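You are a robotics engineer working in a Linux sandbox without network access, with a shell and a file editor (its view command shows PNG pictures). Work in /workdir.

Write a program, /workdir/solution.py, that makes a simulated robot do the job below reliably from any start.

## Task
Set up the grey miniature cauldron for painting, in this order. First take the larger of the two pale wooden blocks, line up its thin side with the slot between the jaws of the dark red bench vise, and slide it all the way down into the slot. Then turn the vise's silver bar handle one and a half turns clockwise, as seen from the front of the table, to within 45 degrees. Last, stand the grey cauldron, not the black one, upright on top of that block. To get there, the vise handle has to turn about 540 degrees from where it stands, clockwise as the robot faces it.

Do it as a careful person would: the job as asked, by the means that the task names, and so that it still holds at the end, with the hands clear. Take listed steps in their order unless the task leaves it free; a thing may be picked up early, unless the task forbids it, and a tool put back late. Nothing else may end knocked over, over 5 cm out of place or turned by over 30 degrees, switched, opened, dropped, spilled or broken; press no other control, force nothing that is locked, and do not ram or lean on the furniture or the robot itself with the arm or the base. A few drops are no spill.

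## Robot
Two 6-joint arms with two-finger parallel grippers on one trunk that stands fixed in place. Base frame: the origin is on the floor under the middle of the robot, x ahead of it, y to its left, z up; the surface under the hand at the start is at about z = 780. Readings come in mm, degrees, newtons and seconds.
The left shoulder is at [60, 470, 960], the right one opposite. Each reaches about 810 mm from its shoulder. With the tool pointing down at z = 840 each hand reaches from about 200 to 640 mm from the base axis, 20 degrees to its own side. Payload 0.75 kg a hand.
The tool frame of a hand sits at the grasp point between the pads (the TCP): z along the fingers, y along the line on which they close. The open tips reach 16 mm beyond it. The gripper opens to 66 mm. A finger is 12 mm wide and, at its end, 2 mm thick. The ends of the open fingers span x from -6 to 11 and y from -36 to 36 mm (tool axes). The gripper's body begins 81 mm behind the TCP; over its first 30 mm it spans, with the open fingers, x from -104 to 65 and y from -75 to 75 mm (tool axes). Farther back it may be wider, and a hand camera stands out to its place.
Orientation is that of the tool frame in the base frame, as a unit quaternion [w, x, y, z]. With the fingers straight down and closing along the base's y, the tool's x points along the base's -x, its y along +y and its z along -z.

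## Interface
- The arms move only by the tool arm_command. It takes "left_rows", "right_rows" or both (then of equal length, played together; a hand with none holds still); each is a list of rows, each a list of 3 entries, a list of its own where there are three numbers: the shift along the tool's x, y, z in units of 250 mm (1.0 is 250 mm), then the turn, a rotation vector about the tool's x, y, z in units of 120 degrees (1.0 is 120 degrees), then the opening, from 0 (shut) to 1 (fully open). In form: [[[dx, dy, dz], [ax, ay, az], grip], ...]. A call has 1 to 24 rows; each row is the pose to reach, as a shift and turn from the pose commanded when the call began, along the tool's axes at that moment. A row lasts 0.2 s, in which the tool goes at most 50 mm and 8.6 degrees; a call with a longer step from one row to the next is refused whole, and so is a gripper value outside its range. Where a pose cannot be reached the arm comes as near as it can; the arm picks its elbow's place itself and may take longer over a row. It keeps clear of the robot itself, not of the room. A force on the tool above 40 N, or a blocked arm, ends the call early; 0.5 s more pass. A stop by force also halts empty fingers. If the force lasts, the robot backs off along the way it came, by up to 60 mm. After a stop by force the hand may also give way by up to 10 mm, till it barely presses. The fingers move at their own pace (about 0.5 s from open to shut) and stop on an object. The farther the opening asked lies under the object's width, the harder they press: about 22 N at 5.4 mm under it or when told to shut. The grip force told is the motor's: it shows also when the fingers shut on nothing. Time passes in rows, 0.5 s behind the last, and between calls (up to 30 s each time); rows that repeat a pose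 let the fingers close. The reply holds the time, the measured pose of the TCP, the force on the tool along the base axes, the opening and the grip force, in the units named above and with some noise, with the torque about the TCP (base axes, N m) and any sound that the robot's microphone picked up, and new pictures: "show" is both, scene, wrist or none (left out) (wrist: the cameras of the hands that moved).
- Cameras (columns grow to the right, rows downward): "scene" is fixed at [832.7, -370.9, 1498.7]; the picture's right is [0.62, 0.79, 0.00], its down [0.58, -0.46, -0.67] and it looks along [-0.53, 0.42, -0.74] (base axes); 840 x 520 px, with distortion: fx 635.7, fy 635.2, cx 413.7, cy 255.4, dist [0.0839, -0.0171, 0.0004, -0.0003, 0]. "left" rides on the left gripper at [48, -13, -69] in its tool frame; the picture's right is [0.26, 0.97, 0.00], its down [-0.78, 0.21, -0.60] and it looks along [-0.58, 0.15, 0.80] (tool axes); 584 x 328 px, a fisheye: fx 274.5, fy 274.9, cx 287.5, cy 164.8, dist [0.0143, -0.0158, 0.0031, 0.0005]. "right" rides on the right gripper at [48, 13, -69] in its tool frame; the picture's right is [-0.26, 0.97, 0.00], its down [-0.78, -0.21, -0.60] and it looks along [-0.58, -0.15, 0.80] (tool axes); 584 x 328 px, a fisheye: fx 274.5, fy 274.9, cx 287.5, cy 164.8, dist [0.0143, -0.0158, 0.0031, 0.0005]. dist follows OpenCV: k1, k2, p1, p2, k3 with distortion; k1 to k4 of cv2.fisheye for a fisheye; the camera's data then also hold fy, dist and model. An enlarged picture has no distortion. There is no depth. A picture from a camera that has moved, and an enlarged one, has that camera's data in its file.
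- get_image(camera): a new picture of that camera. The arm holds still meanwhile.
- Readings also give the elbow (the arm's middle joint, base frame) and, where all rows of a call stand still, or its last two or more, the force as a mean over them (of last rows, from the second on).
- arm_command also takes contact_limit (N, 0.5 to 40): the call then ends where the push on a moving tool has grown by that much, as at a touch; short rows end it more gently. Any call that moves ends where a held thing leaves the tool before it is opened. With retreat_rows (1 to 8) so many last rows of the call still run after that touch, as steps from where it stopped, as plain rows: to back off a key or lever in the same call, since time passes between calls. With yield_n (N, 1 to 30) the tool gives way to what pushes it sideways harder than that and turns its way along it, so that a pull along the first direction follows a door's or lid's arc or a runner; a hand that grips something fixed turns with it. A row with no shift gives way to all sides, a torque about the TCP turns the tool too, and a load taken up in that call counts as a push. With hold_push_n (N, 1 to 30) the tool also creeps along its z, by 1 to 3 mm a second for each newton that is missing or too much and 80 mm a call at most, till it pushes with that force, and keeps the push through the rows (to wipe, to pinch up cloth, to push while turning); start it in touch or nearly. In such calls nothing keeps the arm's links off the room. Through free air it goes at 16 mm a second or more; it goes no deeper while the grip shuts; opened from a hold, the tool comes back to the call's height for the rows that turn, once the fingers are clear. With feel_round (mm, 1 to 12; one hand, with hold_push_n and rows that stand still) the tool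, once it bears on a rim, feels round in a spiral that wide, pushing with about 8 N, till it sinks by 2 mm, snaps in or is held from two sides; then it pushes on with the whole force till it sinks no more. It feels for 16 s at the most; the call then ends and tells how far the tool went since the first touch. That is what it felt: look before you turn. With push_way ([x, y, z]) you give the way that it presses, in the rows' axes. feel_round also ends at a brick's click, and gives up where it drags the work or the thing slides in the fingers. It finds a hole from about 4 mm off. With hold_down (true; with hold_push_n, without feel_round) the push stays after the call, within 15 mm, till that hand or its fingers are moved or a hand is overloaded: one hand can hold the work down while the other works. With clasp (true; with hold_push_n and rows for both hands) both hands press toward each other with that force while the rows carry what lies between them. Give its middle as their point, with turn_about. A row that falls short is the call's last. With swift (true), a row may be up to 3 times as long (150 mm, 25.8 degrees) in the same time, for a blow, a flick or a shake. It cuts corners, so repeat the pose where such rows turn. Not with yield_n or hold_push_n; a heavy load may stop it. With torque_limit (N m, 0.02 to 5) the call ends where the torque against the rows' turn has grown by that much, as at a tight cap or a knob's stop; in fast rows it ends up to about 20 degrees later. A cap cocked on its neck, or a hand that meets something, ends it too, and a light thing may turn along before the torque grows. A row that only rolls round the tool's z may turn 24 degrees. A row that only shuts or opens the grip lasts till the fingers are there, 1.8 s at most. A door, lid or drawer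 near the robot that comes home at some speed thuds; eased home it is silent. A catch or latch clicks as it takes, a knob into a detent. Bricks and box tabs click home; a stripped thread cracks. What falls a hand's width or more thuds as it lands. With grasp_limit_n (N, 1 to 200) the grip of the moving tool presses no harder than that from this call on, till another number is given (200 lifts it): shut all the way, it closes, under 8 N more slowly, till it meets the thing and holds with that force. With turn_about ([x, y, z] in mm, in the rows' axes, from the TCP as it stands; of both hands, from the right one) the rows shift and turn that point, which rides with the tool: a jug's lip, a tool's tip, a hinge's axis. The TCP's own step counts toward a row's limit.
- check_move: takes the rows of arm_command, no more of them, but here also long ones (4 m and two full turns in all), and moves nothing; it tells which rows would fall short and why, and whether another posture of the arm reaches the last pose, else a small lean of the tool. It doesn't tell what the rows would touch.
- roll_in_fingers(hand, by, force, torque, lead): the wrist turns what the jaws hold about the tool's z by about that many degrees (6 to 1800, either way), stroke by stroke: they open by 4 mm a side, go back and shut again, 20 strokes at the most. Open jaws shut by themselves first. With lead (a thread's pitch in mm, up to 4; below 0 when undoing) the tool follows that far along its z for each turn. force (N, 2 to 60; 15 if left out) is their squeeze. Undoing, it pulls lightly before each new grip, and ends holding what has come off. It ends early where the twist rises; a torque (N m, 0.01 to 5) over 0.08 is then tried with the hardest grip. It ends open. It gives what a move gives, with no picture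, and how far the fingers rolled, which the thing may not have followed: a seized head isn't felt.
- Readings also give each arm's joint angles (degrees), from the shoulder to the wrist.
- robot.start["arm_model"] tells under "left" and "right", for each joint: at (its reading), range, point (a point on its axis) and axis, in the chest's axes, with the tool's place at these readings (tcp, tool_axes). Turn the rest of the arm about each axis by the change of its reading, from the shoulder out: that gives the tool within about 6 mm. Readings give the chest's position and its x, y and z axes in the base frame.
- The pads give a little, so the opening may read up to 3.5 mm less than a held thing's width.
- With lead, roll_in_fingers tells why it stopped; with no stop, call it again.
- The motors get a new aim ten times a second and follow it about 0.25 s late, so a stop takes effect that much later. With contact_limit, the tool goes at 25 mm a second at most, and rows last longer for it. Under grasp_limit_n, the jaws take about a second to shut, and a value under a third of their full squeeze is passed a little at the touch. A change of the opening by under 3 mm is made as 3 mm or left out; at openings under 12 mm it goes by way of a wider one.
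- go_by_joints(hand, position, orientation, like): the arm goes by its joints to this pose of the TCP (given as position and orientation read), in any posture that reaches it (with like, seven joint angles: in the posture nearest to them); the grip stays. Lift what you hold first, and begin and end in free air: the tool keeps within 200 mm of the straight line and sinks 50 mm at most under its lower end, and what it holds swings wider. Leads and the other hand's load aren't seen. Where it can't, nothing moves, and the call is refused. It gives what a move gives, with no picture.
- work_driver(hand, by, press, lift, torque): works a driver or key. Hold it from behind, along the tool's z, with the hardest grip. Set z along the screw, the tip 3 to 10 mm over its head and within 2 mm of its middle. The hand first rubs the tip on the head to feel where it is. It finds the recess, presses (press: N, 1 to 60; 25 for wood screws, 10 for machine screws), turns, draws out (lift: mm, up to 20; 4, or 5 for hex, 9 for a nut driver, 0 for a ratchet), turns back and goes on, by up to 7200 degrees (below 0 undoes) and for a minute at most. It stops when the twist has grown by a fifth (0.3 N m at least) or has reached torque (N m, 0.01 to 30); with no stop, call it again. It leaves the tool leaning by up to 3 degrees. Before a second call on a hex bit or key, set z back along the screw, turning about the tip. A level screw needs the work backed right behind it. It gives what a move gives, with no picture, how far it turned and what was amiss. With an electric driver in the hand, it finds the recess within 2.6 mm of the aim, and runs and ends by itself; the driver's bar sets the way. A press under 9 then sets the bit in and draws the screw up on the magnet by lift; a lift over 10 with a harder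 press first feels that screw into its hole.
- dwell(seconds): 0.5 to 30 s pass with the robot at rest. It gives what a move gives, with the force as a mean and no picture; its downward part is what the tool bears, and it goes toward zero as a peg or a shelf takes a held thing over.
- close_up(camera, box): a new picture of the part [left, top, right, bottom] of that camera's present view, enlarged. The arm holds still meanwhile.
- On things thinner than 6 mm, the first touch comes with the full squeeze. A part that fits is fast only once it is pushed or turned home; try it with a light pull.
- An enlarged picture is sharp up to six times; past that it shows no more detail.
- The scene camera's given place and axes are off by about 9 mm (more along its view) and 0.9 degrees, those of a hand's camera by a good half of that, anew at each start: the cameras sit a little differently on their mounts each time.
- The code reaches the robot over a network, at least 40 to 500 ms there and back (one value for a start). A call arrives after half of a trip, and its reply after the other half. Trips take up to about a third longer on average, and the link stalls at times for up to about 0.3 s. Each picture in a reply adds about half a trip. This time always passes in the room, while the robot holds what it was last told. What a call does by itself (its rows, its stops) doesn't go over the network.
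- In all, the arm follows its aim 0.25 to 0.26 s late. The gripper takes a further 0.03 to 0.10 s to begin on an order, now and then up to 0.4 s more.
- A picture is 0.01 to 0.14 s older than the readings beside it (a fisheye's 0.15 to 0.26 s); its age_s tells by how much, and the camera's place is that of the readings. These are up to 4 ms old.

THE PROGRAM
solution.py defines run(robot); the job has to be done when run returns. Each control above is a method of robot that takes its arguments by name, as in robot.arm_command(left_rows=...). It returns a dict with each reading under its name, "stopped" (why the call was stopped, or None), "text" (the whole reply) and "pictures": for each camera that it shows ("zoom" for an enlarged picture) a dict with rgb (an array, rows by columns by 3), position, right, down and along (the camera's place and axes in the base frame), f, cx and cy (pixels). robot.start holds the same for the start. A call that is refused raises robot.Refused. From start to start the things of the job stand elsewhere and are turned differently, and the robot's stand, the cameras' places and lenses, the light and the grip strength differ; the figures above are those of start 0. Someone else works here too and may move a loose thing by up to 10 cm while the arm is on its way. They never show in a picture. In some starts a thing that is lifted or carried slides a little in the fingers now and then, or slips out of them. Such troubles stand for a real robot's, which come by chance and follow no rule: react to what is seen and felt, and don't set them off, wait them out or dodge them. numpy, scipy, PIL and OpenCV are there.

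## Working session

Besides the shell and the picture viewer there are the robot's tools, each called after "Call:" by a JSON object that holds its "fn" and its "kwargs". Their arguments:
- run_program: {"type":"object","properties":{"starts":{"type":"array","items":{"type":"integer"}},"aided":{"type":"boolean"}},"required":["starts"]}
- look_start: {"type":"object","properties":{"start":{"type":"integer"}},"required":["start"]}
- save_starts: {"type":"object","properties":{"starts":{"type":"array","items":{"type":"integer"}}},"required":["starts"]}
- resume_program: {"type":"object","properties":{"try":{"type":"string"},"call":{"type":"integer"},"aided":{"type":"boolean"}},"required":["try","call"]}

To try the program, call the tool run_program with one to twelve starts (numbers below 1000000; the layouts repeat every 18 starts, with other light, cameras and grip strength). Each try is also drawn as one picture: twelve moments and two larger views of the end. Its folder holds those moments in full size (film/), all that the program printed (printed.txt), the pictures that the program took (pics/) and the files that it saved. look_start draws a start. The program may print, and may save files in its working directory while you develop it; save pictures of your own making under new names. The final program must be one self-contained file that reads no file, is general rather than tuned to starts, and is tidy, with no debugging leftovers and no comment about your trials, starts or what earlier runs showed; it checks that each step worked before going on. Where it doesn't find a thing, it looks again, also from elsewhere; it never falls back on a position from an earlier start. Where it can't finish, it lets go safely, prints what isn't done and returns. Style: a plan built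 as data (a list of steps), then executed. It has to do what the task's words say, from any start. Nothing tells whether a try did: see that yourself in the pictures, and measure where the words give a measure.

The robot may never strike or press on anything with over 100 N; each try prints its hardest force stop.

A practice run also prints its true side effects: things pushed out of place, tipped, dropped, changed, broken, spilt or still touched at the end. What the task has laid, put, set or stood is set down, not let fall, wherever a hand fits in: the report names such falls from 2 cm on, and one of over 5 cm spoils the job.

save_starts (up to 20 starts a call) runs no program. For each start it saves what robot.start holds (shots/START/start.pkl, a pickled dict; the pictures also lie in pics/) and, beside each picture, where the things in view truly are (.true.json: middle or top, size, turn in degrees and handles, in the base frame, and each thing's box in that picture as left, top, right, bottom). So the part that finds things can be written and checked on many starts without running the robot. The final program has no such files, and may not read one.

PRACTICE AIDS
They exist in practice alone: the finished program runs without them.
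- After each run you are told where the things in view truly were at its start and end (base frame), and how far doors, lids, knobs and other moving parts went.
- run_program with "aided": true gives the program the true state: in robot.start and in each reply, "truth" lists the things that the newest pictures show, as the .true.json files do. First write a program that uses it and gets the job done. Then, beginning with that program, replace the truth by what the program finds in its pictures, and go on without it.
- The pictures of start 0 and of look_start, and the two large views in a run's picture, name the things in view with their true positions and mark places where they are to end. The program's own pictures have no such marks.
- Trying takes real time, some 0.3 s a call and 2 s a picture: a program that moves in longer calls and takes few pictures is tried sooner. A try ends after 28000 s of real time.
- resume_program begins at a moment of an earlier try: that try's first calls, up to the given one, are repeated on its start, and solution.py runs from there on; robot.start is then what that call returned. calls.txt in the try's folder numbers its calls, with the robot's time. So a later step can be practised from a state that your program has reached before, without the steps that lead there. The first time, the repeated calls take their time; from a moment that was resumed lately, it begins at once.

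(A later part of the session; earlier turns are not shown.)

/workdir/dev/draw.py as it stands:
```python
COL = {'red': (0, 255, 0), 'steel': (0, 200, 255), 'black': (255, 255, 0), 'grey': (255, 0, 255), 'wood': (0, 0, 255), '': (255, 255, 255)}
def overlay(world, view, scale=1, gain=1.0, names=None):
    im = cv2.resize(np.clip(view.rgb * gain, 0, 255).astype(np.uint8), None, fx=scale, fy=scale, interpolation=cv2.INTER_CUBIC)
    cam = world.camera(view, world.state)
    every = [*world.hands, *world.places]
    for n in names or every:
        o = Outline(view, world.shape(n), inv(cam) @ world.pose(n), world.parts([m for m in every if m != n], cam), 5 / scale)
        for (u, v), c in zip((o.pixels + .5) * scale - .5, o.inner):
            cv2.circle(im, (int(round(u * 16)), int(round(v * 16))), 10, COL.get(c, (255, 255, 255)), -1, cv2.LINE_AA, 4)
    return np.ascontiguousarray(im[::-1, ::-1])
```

View /workdir/pics/a.png

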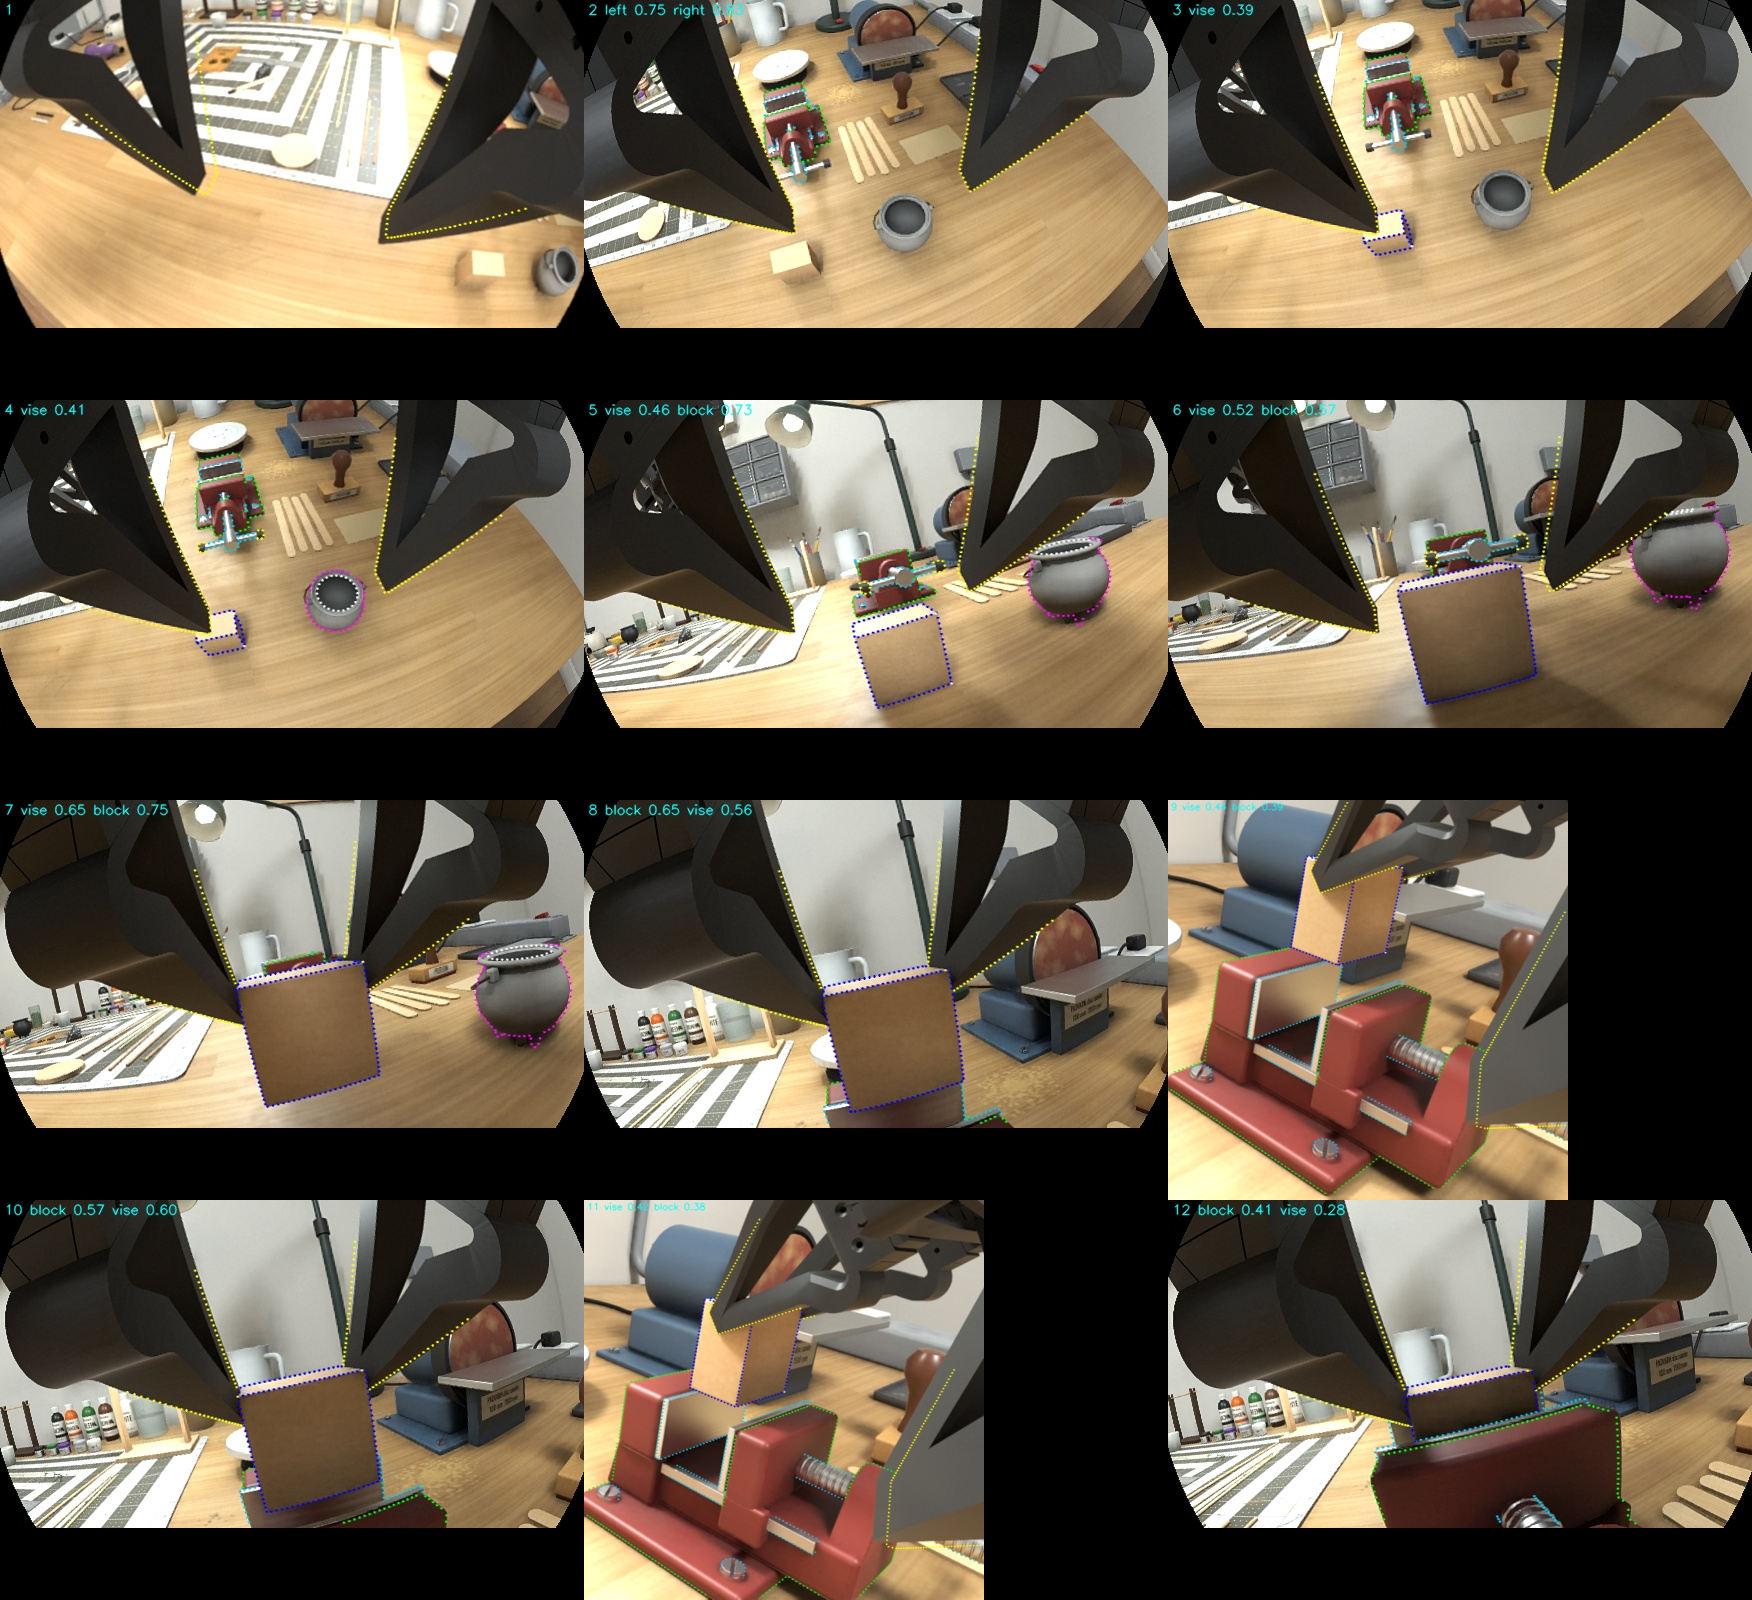

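View /workdir/pics/b.png

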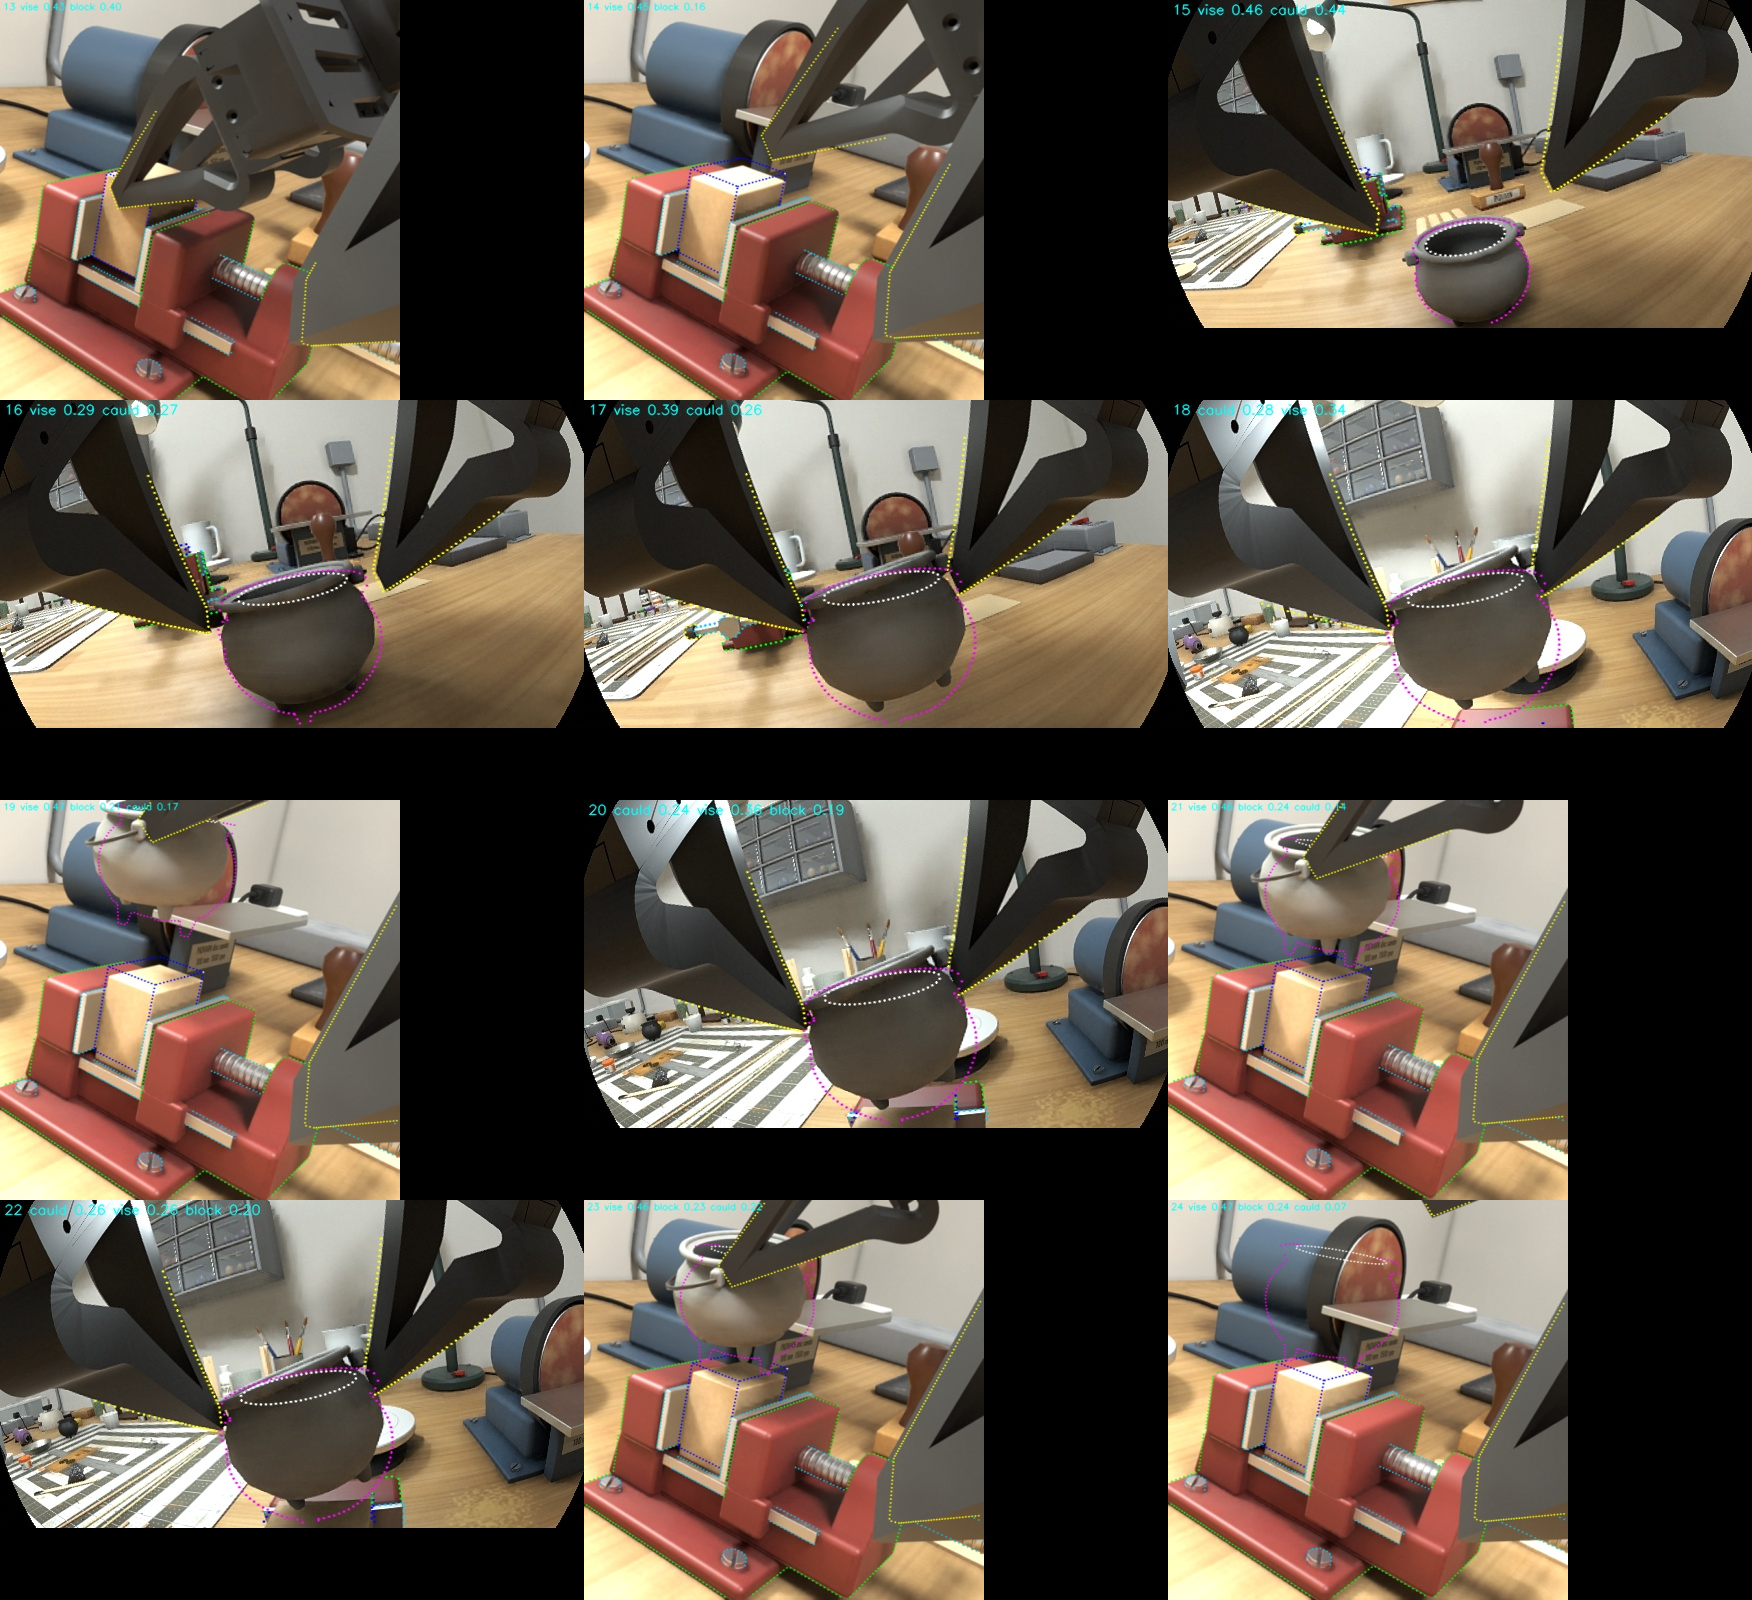

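```bash
cd /workdir && ls . src dev runs && wc -l src/*.py dev/*.py && cat build.sh && cat src/00_geom.py src/10_shapes.py
```

```text
.:
build.sh
dev
pics
runs
shots
solution.py
src
start0

dev:
E.pkl
FP.pkl
P.pkl
Ts.pkl
ba.py
base.py
draw.py
e1.py
e2.py
e3.py
e4.py
e5.py
fit.py
hook.py
kin.py
lib.py
lib2.py
models.py
mont.py
plot.py
show.py
t1.py
t2.py
t3.py
t4.py
t5.py
t6.py
t7.py
t8.py
t9.py
views.pkl
views2.pkl
vis.py

runs:
002_start0
002_start14
002_start7
003_start0
004_start0
005_start0
005_start3
006_start0
006_start12
006_start2
007_start0
007_start2
008_start0

src:
00_geom.py
10_shapes.py
20_vision.py
30_arm.py
40_world.py
50_moves.py
60_job.py
   91 src/00_geom.py
  121 src/10_shapes.py
  170 src/20_vision.py
  150 src/30_arm.py
  109 src/40_world.py
  130 src/50_moves.py
  115 src/60_job.py
   34 dev/ba.py
   52 dev/base.py
   10 dev/draw.py
   23 dev/e1.py
   20 dev/e2.py
   21 dev/e3.py
   35 dev/e4.py
   28 dev/e5.py
  102 dev/fit.py
   74 dev/hook.py
   37 dev/kin.py
    7 dev/lib.py
    6 dev/lib2.py
   41 dev/models.py
   15 dev/mont.py
   15 dev/plot.py
    8 dev/show.py
    8 dev/t1.py
    8 dev/t2.py
   13 dev/t3.py
   29 dev/t4.py
   48 dev/t5.py
   23 dev/t6.py
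   20 dev/t7.py
   62 dev/t8.py
   13 dev/t9.py
  113 dev/vis.py
 1751 total
#!/bin/bash
# usage: build.sh [dev]
cd /workdir
if [ "$1" = dev ]; then cat src/[0-8]*.py dev/draw.py $2 dev/hook.py > solution.py; else cat src/[0-8]*.py > solution.py; fi
python3 -c "compile(open('solution.py').read(),'solution.py','exec')" && wc -l solution.py
import copy
import itertools
import math

import cv2
import numpy as np
from scipy.spatial import ConvexHull
from scipy.spatial.transform import Rotation


# ---------------------------------------------------------------- poses (4 x 4; mm and degrees)

def pose(place=(0, 0, 0), turn=(0, 0, 0)):
    T = np.eye(4)
    T[:3, :3] = cv2.Rodrigues(np.radians(np.asarray(turn, float)))[0]
    T[:3, 3] = place
    return T


def frame(place, axes):
    T = pose(place)
    T[:3, :3] = Rotation.from_matrix(np.array(axes, float).T).as_matrix()
    return T


def inv(T):
    U = np.eye(4)
    U[:3, :3] = T[:3, :3].T
    U[:3, 3] = -T[:3, :3].T @ T[:3, 3]
    return U


def apply(T, points):
    return np.asarray(points, float) @ T[:3, :3].T + T[:3, 3]


def turn_of(T):
    return np.degrees(Rotation.from_matrix(T[:3, :3]).as_rotvec())


def yaw_of(T):
    return math.degrees(math.atan2(T[1, 0] - T[0, 1], T[0, 0] + T[1, 1]))


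def tilt_of(T):
    return math.degrees(math.acos(np.clip(T[2, 2], -1, 1)))


def change(A, B):
    """The shift and turn that lead from pose A to pose B, in the axes of A."""
    D = inv(A) @ B
    return np.r_[D[:3, 3], turn_of(D)]


def nudged(T, by):
    """T shifted, and turned about its own origin, in the outer axes."""
    U = pose(turn=by[3:]) @ T
    U[:3, 3] = T[:3, 3] + by[:3]
    return U


def blend(A, B, share):
    by = change(A, B) * share
    return A @ pose(by[:3], by[3:])


def raised(T, height):
    return pose((0, 0, height)) @ T


def aimed(place, lean=0.0, heading=0.0):
    """Tool pose: fingers down, leaned forward by `lean`, then swung to `heading` about the vertical."""
    return pose(place, (0, 0, heading)) @ pose(turn=(0, 180 - lean, 0))


def wrap(angle, period=360.0):
    return (angle + period / 2) % period - period / 2


def unit(v):
    return v / np.maximum(np.linalg.norm(v, axis=-1, keepdims=True), 1e-9)


def grid(*spans):
    return np.array(list(itertools.product(*spans)), float)


def sigmoid(x):
    return 1 / (1 + np.exp(-np.clip(x, -30, 30)))


# ---------------------------------------------------------------- shapes of the things

BALL = unit(np.array([d for d in grid(*[(-1, 0, 1)] * 3) if d.any()]))


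class Part:
    """A convex body of one material: the hull of `points`, grown by `rounding`."""

    def __init__(self, points, material, rounding=0.0, creases=(), rough=False):
        self.points = np.asarray(points, float)
        self.material, self.rounding, self.creases, self.rough = material, rounding, creases, rough
        grown = (self.points[:, None] + rounding * BALL).reshape(-1, 3) if rounding else self.points
        self.planes = np.unique(ConvexHull(grown).equations.round(4), axis=0)
        self.middle = self.points.mean(0)
        self.radius = np.linalg.norm(self.points - self.middle, axis=1).max() + rounding

    def moved(self, T):
        part = copy.copy(self)
        part.points, part.middle, part.planes = apply(T, self.points), apply(T, self.middle), self.planes @ inv(T)
        return part

    def distance(self, points):
        return (points @ self.planes[:, :3].T + self.planes[:, 3]).max(-1)

    def entry(self, rays):
        """How far from the origin each ray enters the body; infinite where it misses."""
        found = np.full(len(rays), np.inf)
        near = self.middle @ self.middle - (rays @ self.middle) ** 2 < self.radius ** 2
        slope = rays[near] @ self.planes[:, :3].T
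        at = -self.planes[:, 3] / np.where(np.abs(slope) < 1e-9, 1e-9, slope)
        first = np.where(slope < 0, at, -np.inf).max(1)
        last = np.where(slope >= 0, at, np.inf).min(1)
        found[near] = np.where((first < last) & (first > 0), first, np.inf)
        return found

    def edges(self, spacing):
        """Outline and creases as seen from the origin: rows of point, tangent, outward normal, is-a-crease."""
        ahead = unit(self.middle)
        side = unit(np.cross(ahead, np.eye(3)[np.argmin(np.abs(ahead))]))
        depth = self.points @ ahead
        if self.rough or depth.min() < 1:
            return np.zeros((0, 10))
        flat = self.points @ np.column_stack([side, np.cross(ahead, side)]) / depth[:, None]
        ring = cv2.convexHull((flat * 1000).astype(np.float32), returnPoints=False).ravel()
        pairs = list(zip(ring, np.roll(ring, -1)))
        known = {frozenset(pair) for pair in pairs}
        pairs = np.array(pairs + [pair for pair in self.creases if frozenset(pair) not in known])
        a, b = self.points[pairs[:, 0]], self.points[pairs[:, 1]]
        ends = np.cumsum(np.linalg.norm(unit(a) - unit(b), axis=1))
        at = np.arange(spacing / 2, ends[-1], spacing)
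        k = np.searchsorted(ends, at)
        share = 1 - (ends[k] - at) / np.diff(ends, prepend=0)[k]
        normal = unit(np.cross(b, a))[k]
        points = a[k] + (b - a)[k] * share[:, None] + self.rounding * normal
        return np.column_stack([points, unit(b - a)[k], normal, k >= len(ring)])


def moved(parts, T):
    return [part.moved(T) for part in parts]


def box(x, y, z, material, rounding=0.0, **more):
    return Part(grid(*[(min(s) + rounding, max(s) - rounding) for s in (x, y, z)]), material, rounding, **more)


def lathe(profile, material, axis=2, middle=(0, 0, 0), rounding=0.0, sides=12):
    """A round body from pairs of radius and height along the given axis."""
    a = np.linspace(0, 2 * np.pi, sides, endpoint=False)
    rings = [np.column_stack([r * np.cos(a), r * np.sin(a), np.full(sides, h)]) for r, h in profile]
    return Part(np.roll(np.vstack(rings), axis + 1, axis=1) + middle, material, rounding)


def gripper(gap):
    """The two fingers at this opening and the gripper's body, in the tool frame."""
    wedge = np.array([(-1.8, -.1, 15.6), (8.2, -.1, 15.6), (-1.8, 1.2, 15.6), (8.2, 1.2, 15.6),
                      (-20.4, 5, -37.7), (18, 4.5, -37.7), (-18, 20, -37.7), (19.6, 22.6, -37.7)])
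    knuckle = np.vstack([grid((-28, 31), (6, 31), (-60, -48)), grid((-19, 19), (4, 22), (-35,))])
    fingers = [Part((points + (0, gap / 2, 0)) * (1, side, 1), 'black', rough=points is knuckle)
               for side in (-1, 1) for points in (wedge, knuckle)]
    return fingers + [box((-104, 65), (-75, 75), (-111, -81), 'black', rough=True)]


FINGERTIP = np.array([3.2, 0, 15.6])

# The vise's frame lies on the table under the middle of the slot; x points from the handle to the fixed jaw.
SLOT_WIDTH, SLOT_FLOOR, JAW_TOP = 32.2, 30.0, 61.6
HUB = np.array([-123.0, 0, 44.0])
JAW_TRAVEL = 3.0 / 360
ARCH = [(11.9 * math.cos(a), 44 + 11.9 * math.sin(a)) for a in np.radians(np.linspace(20, 160, 9))]
VISE = [box((-45.7, 48.5), (-49.6, 49.6), (0, 7.6), 'red', 1.9),
        box((13.3, 44.1), (-31.5, 31.5), (4, 33), 'red', 2),
        box((18.7, 43.2), (-31, 31), (28, 61), 'red', 1.2),
        box((16.1, 18.7), (-31.8, 31.8), (33.7, JAW_TOP), 'steel'),
        box((-75.7, 20), (-23.7, 23.7), (8, SLOT_FLOOR), 'red', 2),
        Part([(x, y, z) for x in (-74.8, -62.1) for y, z in ARCH + [(-17.6, 29), (17.6, 29)]], 'red', 1),
        lathe([(5.2, -114), (5.2, -28)], 'steel', 0, HUB * (0, 0, 1)),
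        lathe([(7.9, -130.9), (7.9, -113.2)], 'steel', 0, HUB * (0, 0, 1), sides=16),
        *[box((-58.8, 15), (side * 23.2, side * 25.8), (24.6, 30), 'steel') for side in (-1, 1)],
        *[lathe([(4.7, 7), (4.7, 11.3)], 'steel', 2, at) for at in grid((-34.1, 36.8), (-39, 39), (0,))]]
JAW = [box((-34.3, -18.7), (-31.3, 31.3), (30, 60.8), 'red', 1.5),
       box((-39.1, -19.2), (-32.1, 32.1), (20, 34), 'red', 2),
       box((-18.7, -16.1), (-31.8, 31.8), (33.7, JAW_TOP), 'steel')]
HANDLE = [lathe([(3, -30.5), (3, 30.5)], 'steel', 1),
          *[lathe([(5.1, side * 30.3), (5.1, side * 37.7)], 'black', 1) for side in (-1, 1)]]

# The block's thin side is along its x. The cauldron's lugs are along its y and one foot is on its x.
BLOCK_HALF = np.array([12.5, 20, 20])
BLOCK = [box(*zip(-BLOCK_HALF, BLOCK_HALF), 'wood',
             creases=[(i, i | bit) for i in range(8) for bit in (1, 2, 4) if not i & bit])]
POT_HALF, RIM_HEIGHT, RIM_WIDTH = 24.0, 22.4, 53.0
POT = [lathe([(13.4, -18.1), (20.8, -15), (23.1, -12), (26.1, -8), (28, -4), (29, 0), (29.2, 4), (28.4, 8),
              (26.8, 12), (24.2, 16)], 'grey', sides=32),
       lathe([(22.6, 14), (22.6, 21)], 'grey', sides=24),
       lathe([(24.9, RIM_HEIGHT)], 'grey', rounding=1.6, sides=32),
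       lathe([(19.6, POT_HALF), (19.6, POT_HALF + .2)], 'hollow', sides=32),
       *[box((-2.5, 2.5), (side * 21, side * 30.8), (14.1, 21.2), 'grey', 1.2) for side in (-1, 1)],
       *[lathe([(1.8, -POT_HALF), (3.8, -15)], 'grey', 2, apply(pose(turn=(0, 0, a)), (15.6, 0, 0)))
         for a in (0, 120, 240)]]
SHAPES = {'vise': VISE, 'jaw': JAW, 'handle': HANDLE, 'block': BLOCK, 'cauldron': POT}
```

```bash
cd /workdir && cat src/20_vision.py src/30_arm.py
```

```text
# ---------------------------------------------------------------- matching shapes to pictures

class View:
    """One picture. `mount` is its camera's given pose on `carrier`, the hand that bears it."""

    def __init__(self, picture, carrier, carrier_pose):
        self.data, self.carrier, self.focal = picture, carrier, picture['f']
        self.rgb = picture['rgb'].astype(np.float32)
        self.soft = cv2.GaussianBlur(self.rgb, (0, 0), self.focal / 275)
        self.mount = inv(carrier_pose) @ frame(picture['position'], [picture[k] for k in ('right', 'down', 'along')])
        self.fisheye = picture.get('model') == 'fisheye'

    def pixels(self, points):
        k = self.data.get('dist', np.zeros(4))
        if self.fisheye:
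            off = np.maximum(np.hypot(points[..., 0], points[..., 1]), 1e-9)
            angle = np.arctan2(off, points[..., 2])
            xy = points[..., :2] * (angle * np.polyval([*k[::-1], 1], angle ** 2) / off)[..., None]
        else:
            xy = points[..., :2] / np.maximum(points[..., 2:], 1e-3)
            xy = xy * np.polyval([k[1], k[0], 1], np.minimum((xy * xy).sum(-1, keepdims=True), 2))
        return xy * [self.focal, self.data.get('fy', self.focal)] + [self.data['cx'], self.data['cy']]

    def colours(self, pixels, soft=False):
        return cv2.remap(self.soft if soft else self.rgb, pixels.astype(np.float32), None, cv2.INTER_LINEAR,
                         borderMode=cv2.BORDER_REPLICATE)

    def shows(self, pixels, margin=4):
        height, width = self.rgb.shape[:2]
        u, v = np.abs(pixels[..., 0] - width / 2), np.abs(pixels[..., 1] - height / 2)
        inside = (u < width / 2 - margin) & (v < height / 2 - margin)
        return inside & (np.hypot(u, v) < .49 * width) if self.fisheye else inside


def looks_like(material, colours):
    """How well pixel colours suit a material, from 0 to 1."""
    r, g, b = np.moveaxis(colours, -1, 0)
    red = sigmoid(((r - g) / (r + g + 12) - .22) / .035)
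    warmth = (r - b) / (r + b + 12)
    if material == 'red':
        return red
    if material == 'black':
        return sigmoid((80 - np.maximum(r, b)) / 10) * (1 - .7 * red)
    if material == 'grey':
        return .25 + .75 * sigmoid((.2 - warmth) / .03)
    if material == 'wood':
        return sigmoid((warmth - .06) / .03) * sigmoid((r - 65) / 8) * (1 - .7 * red)
    return 1 - .7 * red


class Outline:
    """The edges that a shape at pose T (in the camera's frame) would show, with `others` standing around it."""

    def __init__(self, view, parts, T, others=(), spacing=4.0, most=None):
        self.view = view
        parts = moved(parts, T)
        each = [part.edges(spacing / view.focal) for part in parts]
        edges = np.column_stack([np.vstack(each), np.repeat(np.arange(len(each)), [len(e) for e in each])])
        whole = len(edges)
        edges = edges[view.shows(view.pixels(edges[:, :3]))]
        points, normals, crease, owner = edges[:, :3], edges[:, 6:9], edges[:, 9] > 0, edges[:, 10]
        far = np.linalg.norm(points, axis=1)
        aside = normals * np.maximum(far * 1.5 / view.focal, .4)[:, None]
        rays = unit(np.vstack([points - aside, points + aside, points]))
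        everything = parts + list(others)
        hits = np.array([part.entry(rays) for part in everything]).reshape(len(everything), 3, len(points))
        depth = hits.min(0)
        first = np.where(np.isinf(depth), -1, hits.argmin(0))
        inner, outer = np.array([part.material for part in everything] + [''])[first[:2]]
        free = (depth[2] > far - .6) | ((first[2] == owner) & ~crease)
        bordering = (first[0] == owner) & (inner != outer) & ((depth[1] > far - 2) | (first[1] < len(parts)))
        keep = np.flatnonzero(free & (crease | bordering))
        self.share = len(keep) / max(whole, 1)
        if most and len(keep) > most:
            keep = keep[np.linspace(0, len(keep) - 1, most).astype(int)]
        self.points, self.inner, self.outer = points[keep], inner[keep], outer[keep]
        self.pixels = view.pixels(self.points)
        self.along = unit(view.pixels(self.points + .05 * edges[keep, 3:6]) - self.pixels)
        self.across = self.along[:, ::-1] * (1, -1)
        outward = view.pixels(self.points + .05 * normals[keep]) - self.pixels
        self.across *= np.sign((outward * self.across).sum(1))[:, None]

    def __len__(self):
        return len(self.points)

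    def evidence(self, inside, outside, near_inside, near_outside):
        """From 0 to 1: a sharp change of colour, with the right materials on its two sides."""
        contrast = ((near_inside - near_outside) ** 2).sum(-1) / ((near_inside + near_outside).sum(-1) / 760 + .05)
        score = contrast / (contrast + 16 ** 2)
        for a, b in set(zip(self.inner, self.outer)):
            k = (self.inner == a) & (self.outer == b)
            score[k] *= looks_like(a, inside[k])
            if b:
                score[k] *= looks_like(b, outside[k])
            elif a in ('red', 'black'):
                score[k] *= 1 - .85 * looks_like(a, outside[k])
        return score

    def sweep(self, shifts):
        """How well the outline fits at each of these shifts (camera axes)."""
        at = self.view.pixels(self.points[:, None] + shifts)
        step = self.across[:, None] * self.view.focal / 110
        inside, outside = self.view.colours(at - step, True), self.view.colours(at + step, True)
        return (self.evidence(inside, outside, inside, outside) * self.view.shows(at)).mean(0)

    def crossings(self, reach):
        """The picture's edges up to `reach` pixels across the outline: their offsets and their evidence."""
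        steps = np.arange(-reach - 3.5, reach + 3.51, .5)
        at = self.pixels[:, None] + steps[:, None] * self.across[:, None]
        c = sum(self.view.colours(at + k * self.along[:, None]) for k in (-1.5, 0, 1.5)) / 3
        slope = np.linalg.norm(c[:, 4:-8] - c[:, 8:-4], axis=-1)
        before, here, after = slope[:, :-2], slope[:, 1:-1], slope[:, 2:]
        offsets = steps[7:-7] + np.clip((before - after) / np.minimum(before - 2 * here + after, -1e-6), -1, 1) / 4
        score = self.evidence(c[:, 2:-12], c[:, 12:-2], c[:, 5:-9], c[:, 9:-5])
        return offsets, score * (here >= before) * (here > after) * self.view.shows(at[:, 7:-7], 2)


FEWEST_EDGES = 15


def refine(view, parts, prior, cov, T, others, reaches):
    """Pull pose T onto the picture's edges, under a Gaussian prior. Returns the quality, pose and covariance."""
    weight = np.linalg.inv(cov)
    for reach in reaches:
        outline = Outline(view, parts, T, others, 4 * max(1, view.focal / 600))
        if len(outline) < FEWEST_EDGES:
            return 0.0, T, cov
        scale = view.focal / np.median(np.linalg.norm(outline.points, axis=1))
        reach = max(3, reach * scale)
        offsets, score = outline.crossings(reach)
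        tried = [apply(T @ pose(d[:3], d[3:]) @ inv(T), outline.points) for d in np.eye(6) * .01]
        slopes = ((view.pixels(np.array(tried)) - outline.pixels) * outline.across).sum(-1).T / .01
        by, away = np.zeros(6), change(prior, T)
        for width in np.geomspace(reach / 2, max(.9, reach / 4), 8):
            gain = score / (1 + ((offsets - (slopes @ by)[:, None]) / width) ** 2) ** 2
            wanted = offsets[np.arange(len(outline)), gain.argmax(1)]
            pull = slopes.T * gain.max(1) / (2 * max(width, .4 * scale)) ** 2
            certainty = pull @ slopes + weight
            by = np.linalg.solve(certainty, pull @ wanted - weight @ away)
        T = T @ pose(by[:3], by[3:])
    return gain.max(1).mean(), T, np.linalg.inv(certainty)


def locate(view, parts, prior, cov, others):
    """Match a shape that is about at `prior`: try shifts across the line of sight, then refine the best."""
    outline = Outline(view, parts, prior, others, most=100)
    if len(outline) < FEWEST_EDGES:
        return None
    middle = outline.points.mean(0)
    lever = np.radians(np.cross(np.eye(3), apply(inv(prior), middle))).T
    flat = np.linalg.svd(middle[None])[2][1:]
    effect = flat @ prior[:3, :3] @ np.hstack([np.eye(3), lever])
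    spread = effect @ cov @ effect.T + .3 * np.eye(2)
    step = np.linalg.norm(middle) / 180
    count = min(25, int(3.5 * math.sqrt(np.linalg.eigvalsh(spread)[-1]) / step))
    shifts = grid(*[np.arange(-count, count + 1) * step] * 2)
    oddness = (shifts @ np.linalg.inv(spread) * shifts).sum(1)
    scores = outline.sweep(shifts @ flat) * (1 - .012 * oddness)
    fits = []
    for _ in range(2):
        best = shifts[scores.argmax()]
        by = cov @ effect.T @ np.linalg.solve(spread, best)
        fits.append(refine(view, parts, prior, cov, prior @ pose(by[:3], by[3:]), others, (5, 3, 2, 1.2)))
        rest = np.where(np.linalg.norm(shifts - best, axis=1) > 3, scores, 0)
        if rest.max() < .7 * scores.max():
            break
        scores = rest
    return max(fits, key=lambda fit: fit[0])


# ---------------------------------------------------------------- the arms

class Chain:
    """Kinematics of one arm, from the robot's own arm model."""

    def __init__(self, start, side):
        model = start['arm_model'][side]
        chest = frame(start['chest position'], start['chest axes'])
        self.used = [i for i, (low, high) in enumerate(model['range']) if high > low]
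        self.rest, self.ranges, points, axes = (np.array(model[k], float)[self.used]
                                                for k in ('at', 'range', 'point', 'axis'))
        self.points, self.axes = apply(chest, points), unit(axes) @ chest[:3, :3].T
        self.tip = chest @ frame(model['tcp'], model['tool_axes'])
        self.hand = 1 if side == 'right' else -1

    def links(self, joints):
        T, links = np.eye(4), []
        for axis, point, angle in zip(self.axes, self.points, joints - self.rest):
            step = pose(turn=axis * angle)
            step[:3, 3] = point - step[:3, :3] @ point
            T = T @ step
            links.append(T)
        return np.array(links)

    def tool(self, joints):
        return self.links(joints)[-1] @ self.tip

    def solve(self, T, joints):
        """The joint angles near `joints` that put the tool at T, or None."""
        weights = np.array([1, 1, 1, 4, 4, 4.0])
        for _ in range(40):
            links = self.links(joints)
            now = links[-1] @ self.tip
            error = np.r_[T[:3, 3] - now[:3, 3], turn_of(T @ inv(now))] * weights
            if np.abs(error).max() < .02:
                return joints
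            axes = np.einsum('kij,kj->ki', links[:, :3, :3], self.axes)
            points = np.einsum('kij,kj->ki', links[:, :3, :3], self.points) + links[:, :3, 3]
            slopes = np.hstack([np.radians(np.cross(axes, now[:3, 3] - points)), axes]) * weights
            step = np.linalg.solve(slopes @ slopes.T + 1e-3 * np.eye(6), slopes @ error)
            joints = joints + step * min(1, 25 / np.abs(step).max())
        return None

    def posture(self, T):
        """The joint angles for T with the elbow up and the wrist bent downward, or None."""
        way = apply(T, (0, 0, -200)) - self.points[1]
        waist = self.hand * math.degrees(math.atan2(way[1], way[0]))
        joints = self.solve(T, np.array([waist, 25, 85, 0, 60, wrap(waist - self.hand * (yaw_of(T @ inv(aimed((0, 0, 0))))))]))
        if joints is None:
            return None
        if joints[4] < 0:
            joints = joints * (1, 1, 1, 1, -1, 1) + (0, 0, 0, 180, 0, 180)
        joints = self.solve(T, wrap(joints))
        return joints if self.allows(joints) else None

    def allows(self, joints):
        return (joints is not None and joints[2] > 30
                and np.all(joints > self.ranges[:, 0] + 4) and np.all(joints < self.ranges[:, 1] - 4))

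    def strain(self, joints):
        """Zero for a comfortable posture; it grows as the elbow or the wrist straightens or a joint nears its end."""
        ends = np.minimum(joints - self.ranges[:, 0], self.ranges[:, 1] - joints).min()
        return sum(max(0, lack) ** 2 for lack in ((62 - joints[2]) / 12, (32 - joints[4]) / 10, (35 - ends) / 20))


class Hand:
    """One arm. Each joint rests short of its aim by a sag and by friction; both are learned and made up for."""
    WIDEST = 66.0
    SAG = (.05, 1.55, .55, 0, .1, 0)
    FRICTION = (.12, 1.35, .15, .15, .2, .1)
    SLACK = np.array([.04, .05, .07, .2, .2, .3])

    def __init__(self, robot, side):
        self.robot, self.side, self.chain = robot, side, Chain(robot.start, side)
        self.opening, self.way = 1.0, np.ones(6)
        self.trail = np.column_stack([self.SAG, self.FRICTION])
        self.doubt = np.array([np.diag([.3, .1]) ** 2] * 6)
        self.note(robot.start)
        self.aim, self.seen_at = self.read, self.joints

    def note(self, reply):
        w, x, y, z = reply[self.side + '_orientation']
        self.read = frame(reply[self.side + '_position'], Rotation.from_quat([x, y, z, w]).as_matrix().T)
        told = np.array(reply[self.side + '_joint angles'], float)[self.chain.used]
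        solved = self.chain.solve(self.read, told)
        self.joints = told if solved is None or np.abs(solved - told).max() > 3 else solved
        self.gap = reply[self.side + '_finger_gap']

    def jump(self, joints):
        """Go to a posture through free air by the robot's own joint move, which also makes the aim known."""
        T = self.chain.tool(joints)
        like = np.zeros(7)
        like[self.chain.used] = joints
        self.way = np.where(joints < self.joints, -1.0, 1.0)
        reply = self.robot.go_by_joints(hand=self.side, position=T[:3, 3].tolist(), like=like.tolist(),
                                        orientation=np.roll(Rotation.from_matrix(T[:3, :3]).as_quat(), 1).tolist())
        self.note(reply)
        self.aim = self.read if reply['stopped'] else T
        return not reply['stopped']

    def follow(self, postures, free=True):
        """Run through joint postures, one a row. Returns False if the arm was stopped."""
        aims, last, way = [], self.joints, self.way
        for joints in postures:
            moving = np.abs(joints - last) > self.SLACK
            before, way = way, np.where(moving, np.sign(joints - last), way)
            lead = way * self.trail[:, 1] - self.trail[:, 0]
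            if not aims and way[1] != before[1]:
                aims.append(self.chain.tool(last + lead))
            aims.append(self.chain.tool(joints + lead))
            last = np.where(moving, joints, last)
        self.way = way
        done = self.command(aims + aims[-1:])
        if done and free:
            self.learn(self.joints - (postures[-1] + lead))
        return done

    def learn(self, lags):
        for j, lag in enumerate(lags):
            seen = np.array([1, -self.way[j]])
            doubt = self.doubt[j] + np.diag([.12, .02]) ** 2
            gain = doubt @ seen / (seen @ doubt @ seen + .1 ** 2)
            self.trail[j] += gain * np.clip(lag - seen @ self.trail[j], -1.5, 1.5)
            self.doubt[j] = doubt - np.outer(gain, seen @ doubt)
        self.trail[:, 1] = np.clip(self.trail[:, 1], 0, np.array(self.FRICTION) + .5)

    def command(self, aims, **limits):
        rows = []
        for A, B in zip([self.aim] + aims, aims):
            by = change(A, B)
            count = int(max(np.linalg.norm(by[:3]) / 48, np.linalg.norm(by[3:]) / 8.2)) + 1
            rows += [blend(A, B, (k + 1) / count) for k in range(count)]
        while rows:
            batch, rows = rows[:24], rows[24:]
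            steps = [change(self.aim, T) for T in batch]
            limits[self.side + '_rows'] = [[(s[:3] / 250).tolist(), (s[3:] / 120).tolist(), self.opening] for s in steps]
            reply = self.robot.arm_command(**limits)
            self.note(reply)
            self.aim = batch[-1]
            if reply['stopped']:
                self.aim = self.read
                self.doubt[:, 0, 0] += .3 ** 2
                return False
        return True

    def open_to(self, gap, **limits):
        self.opening = float(np.clip(gap / self.WIDEST, 0, 1))
        return self.command([self.aim] * 2, **limits)
```

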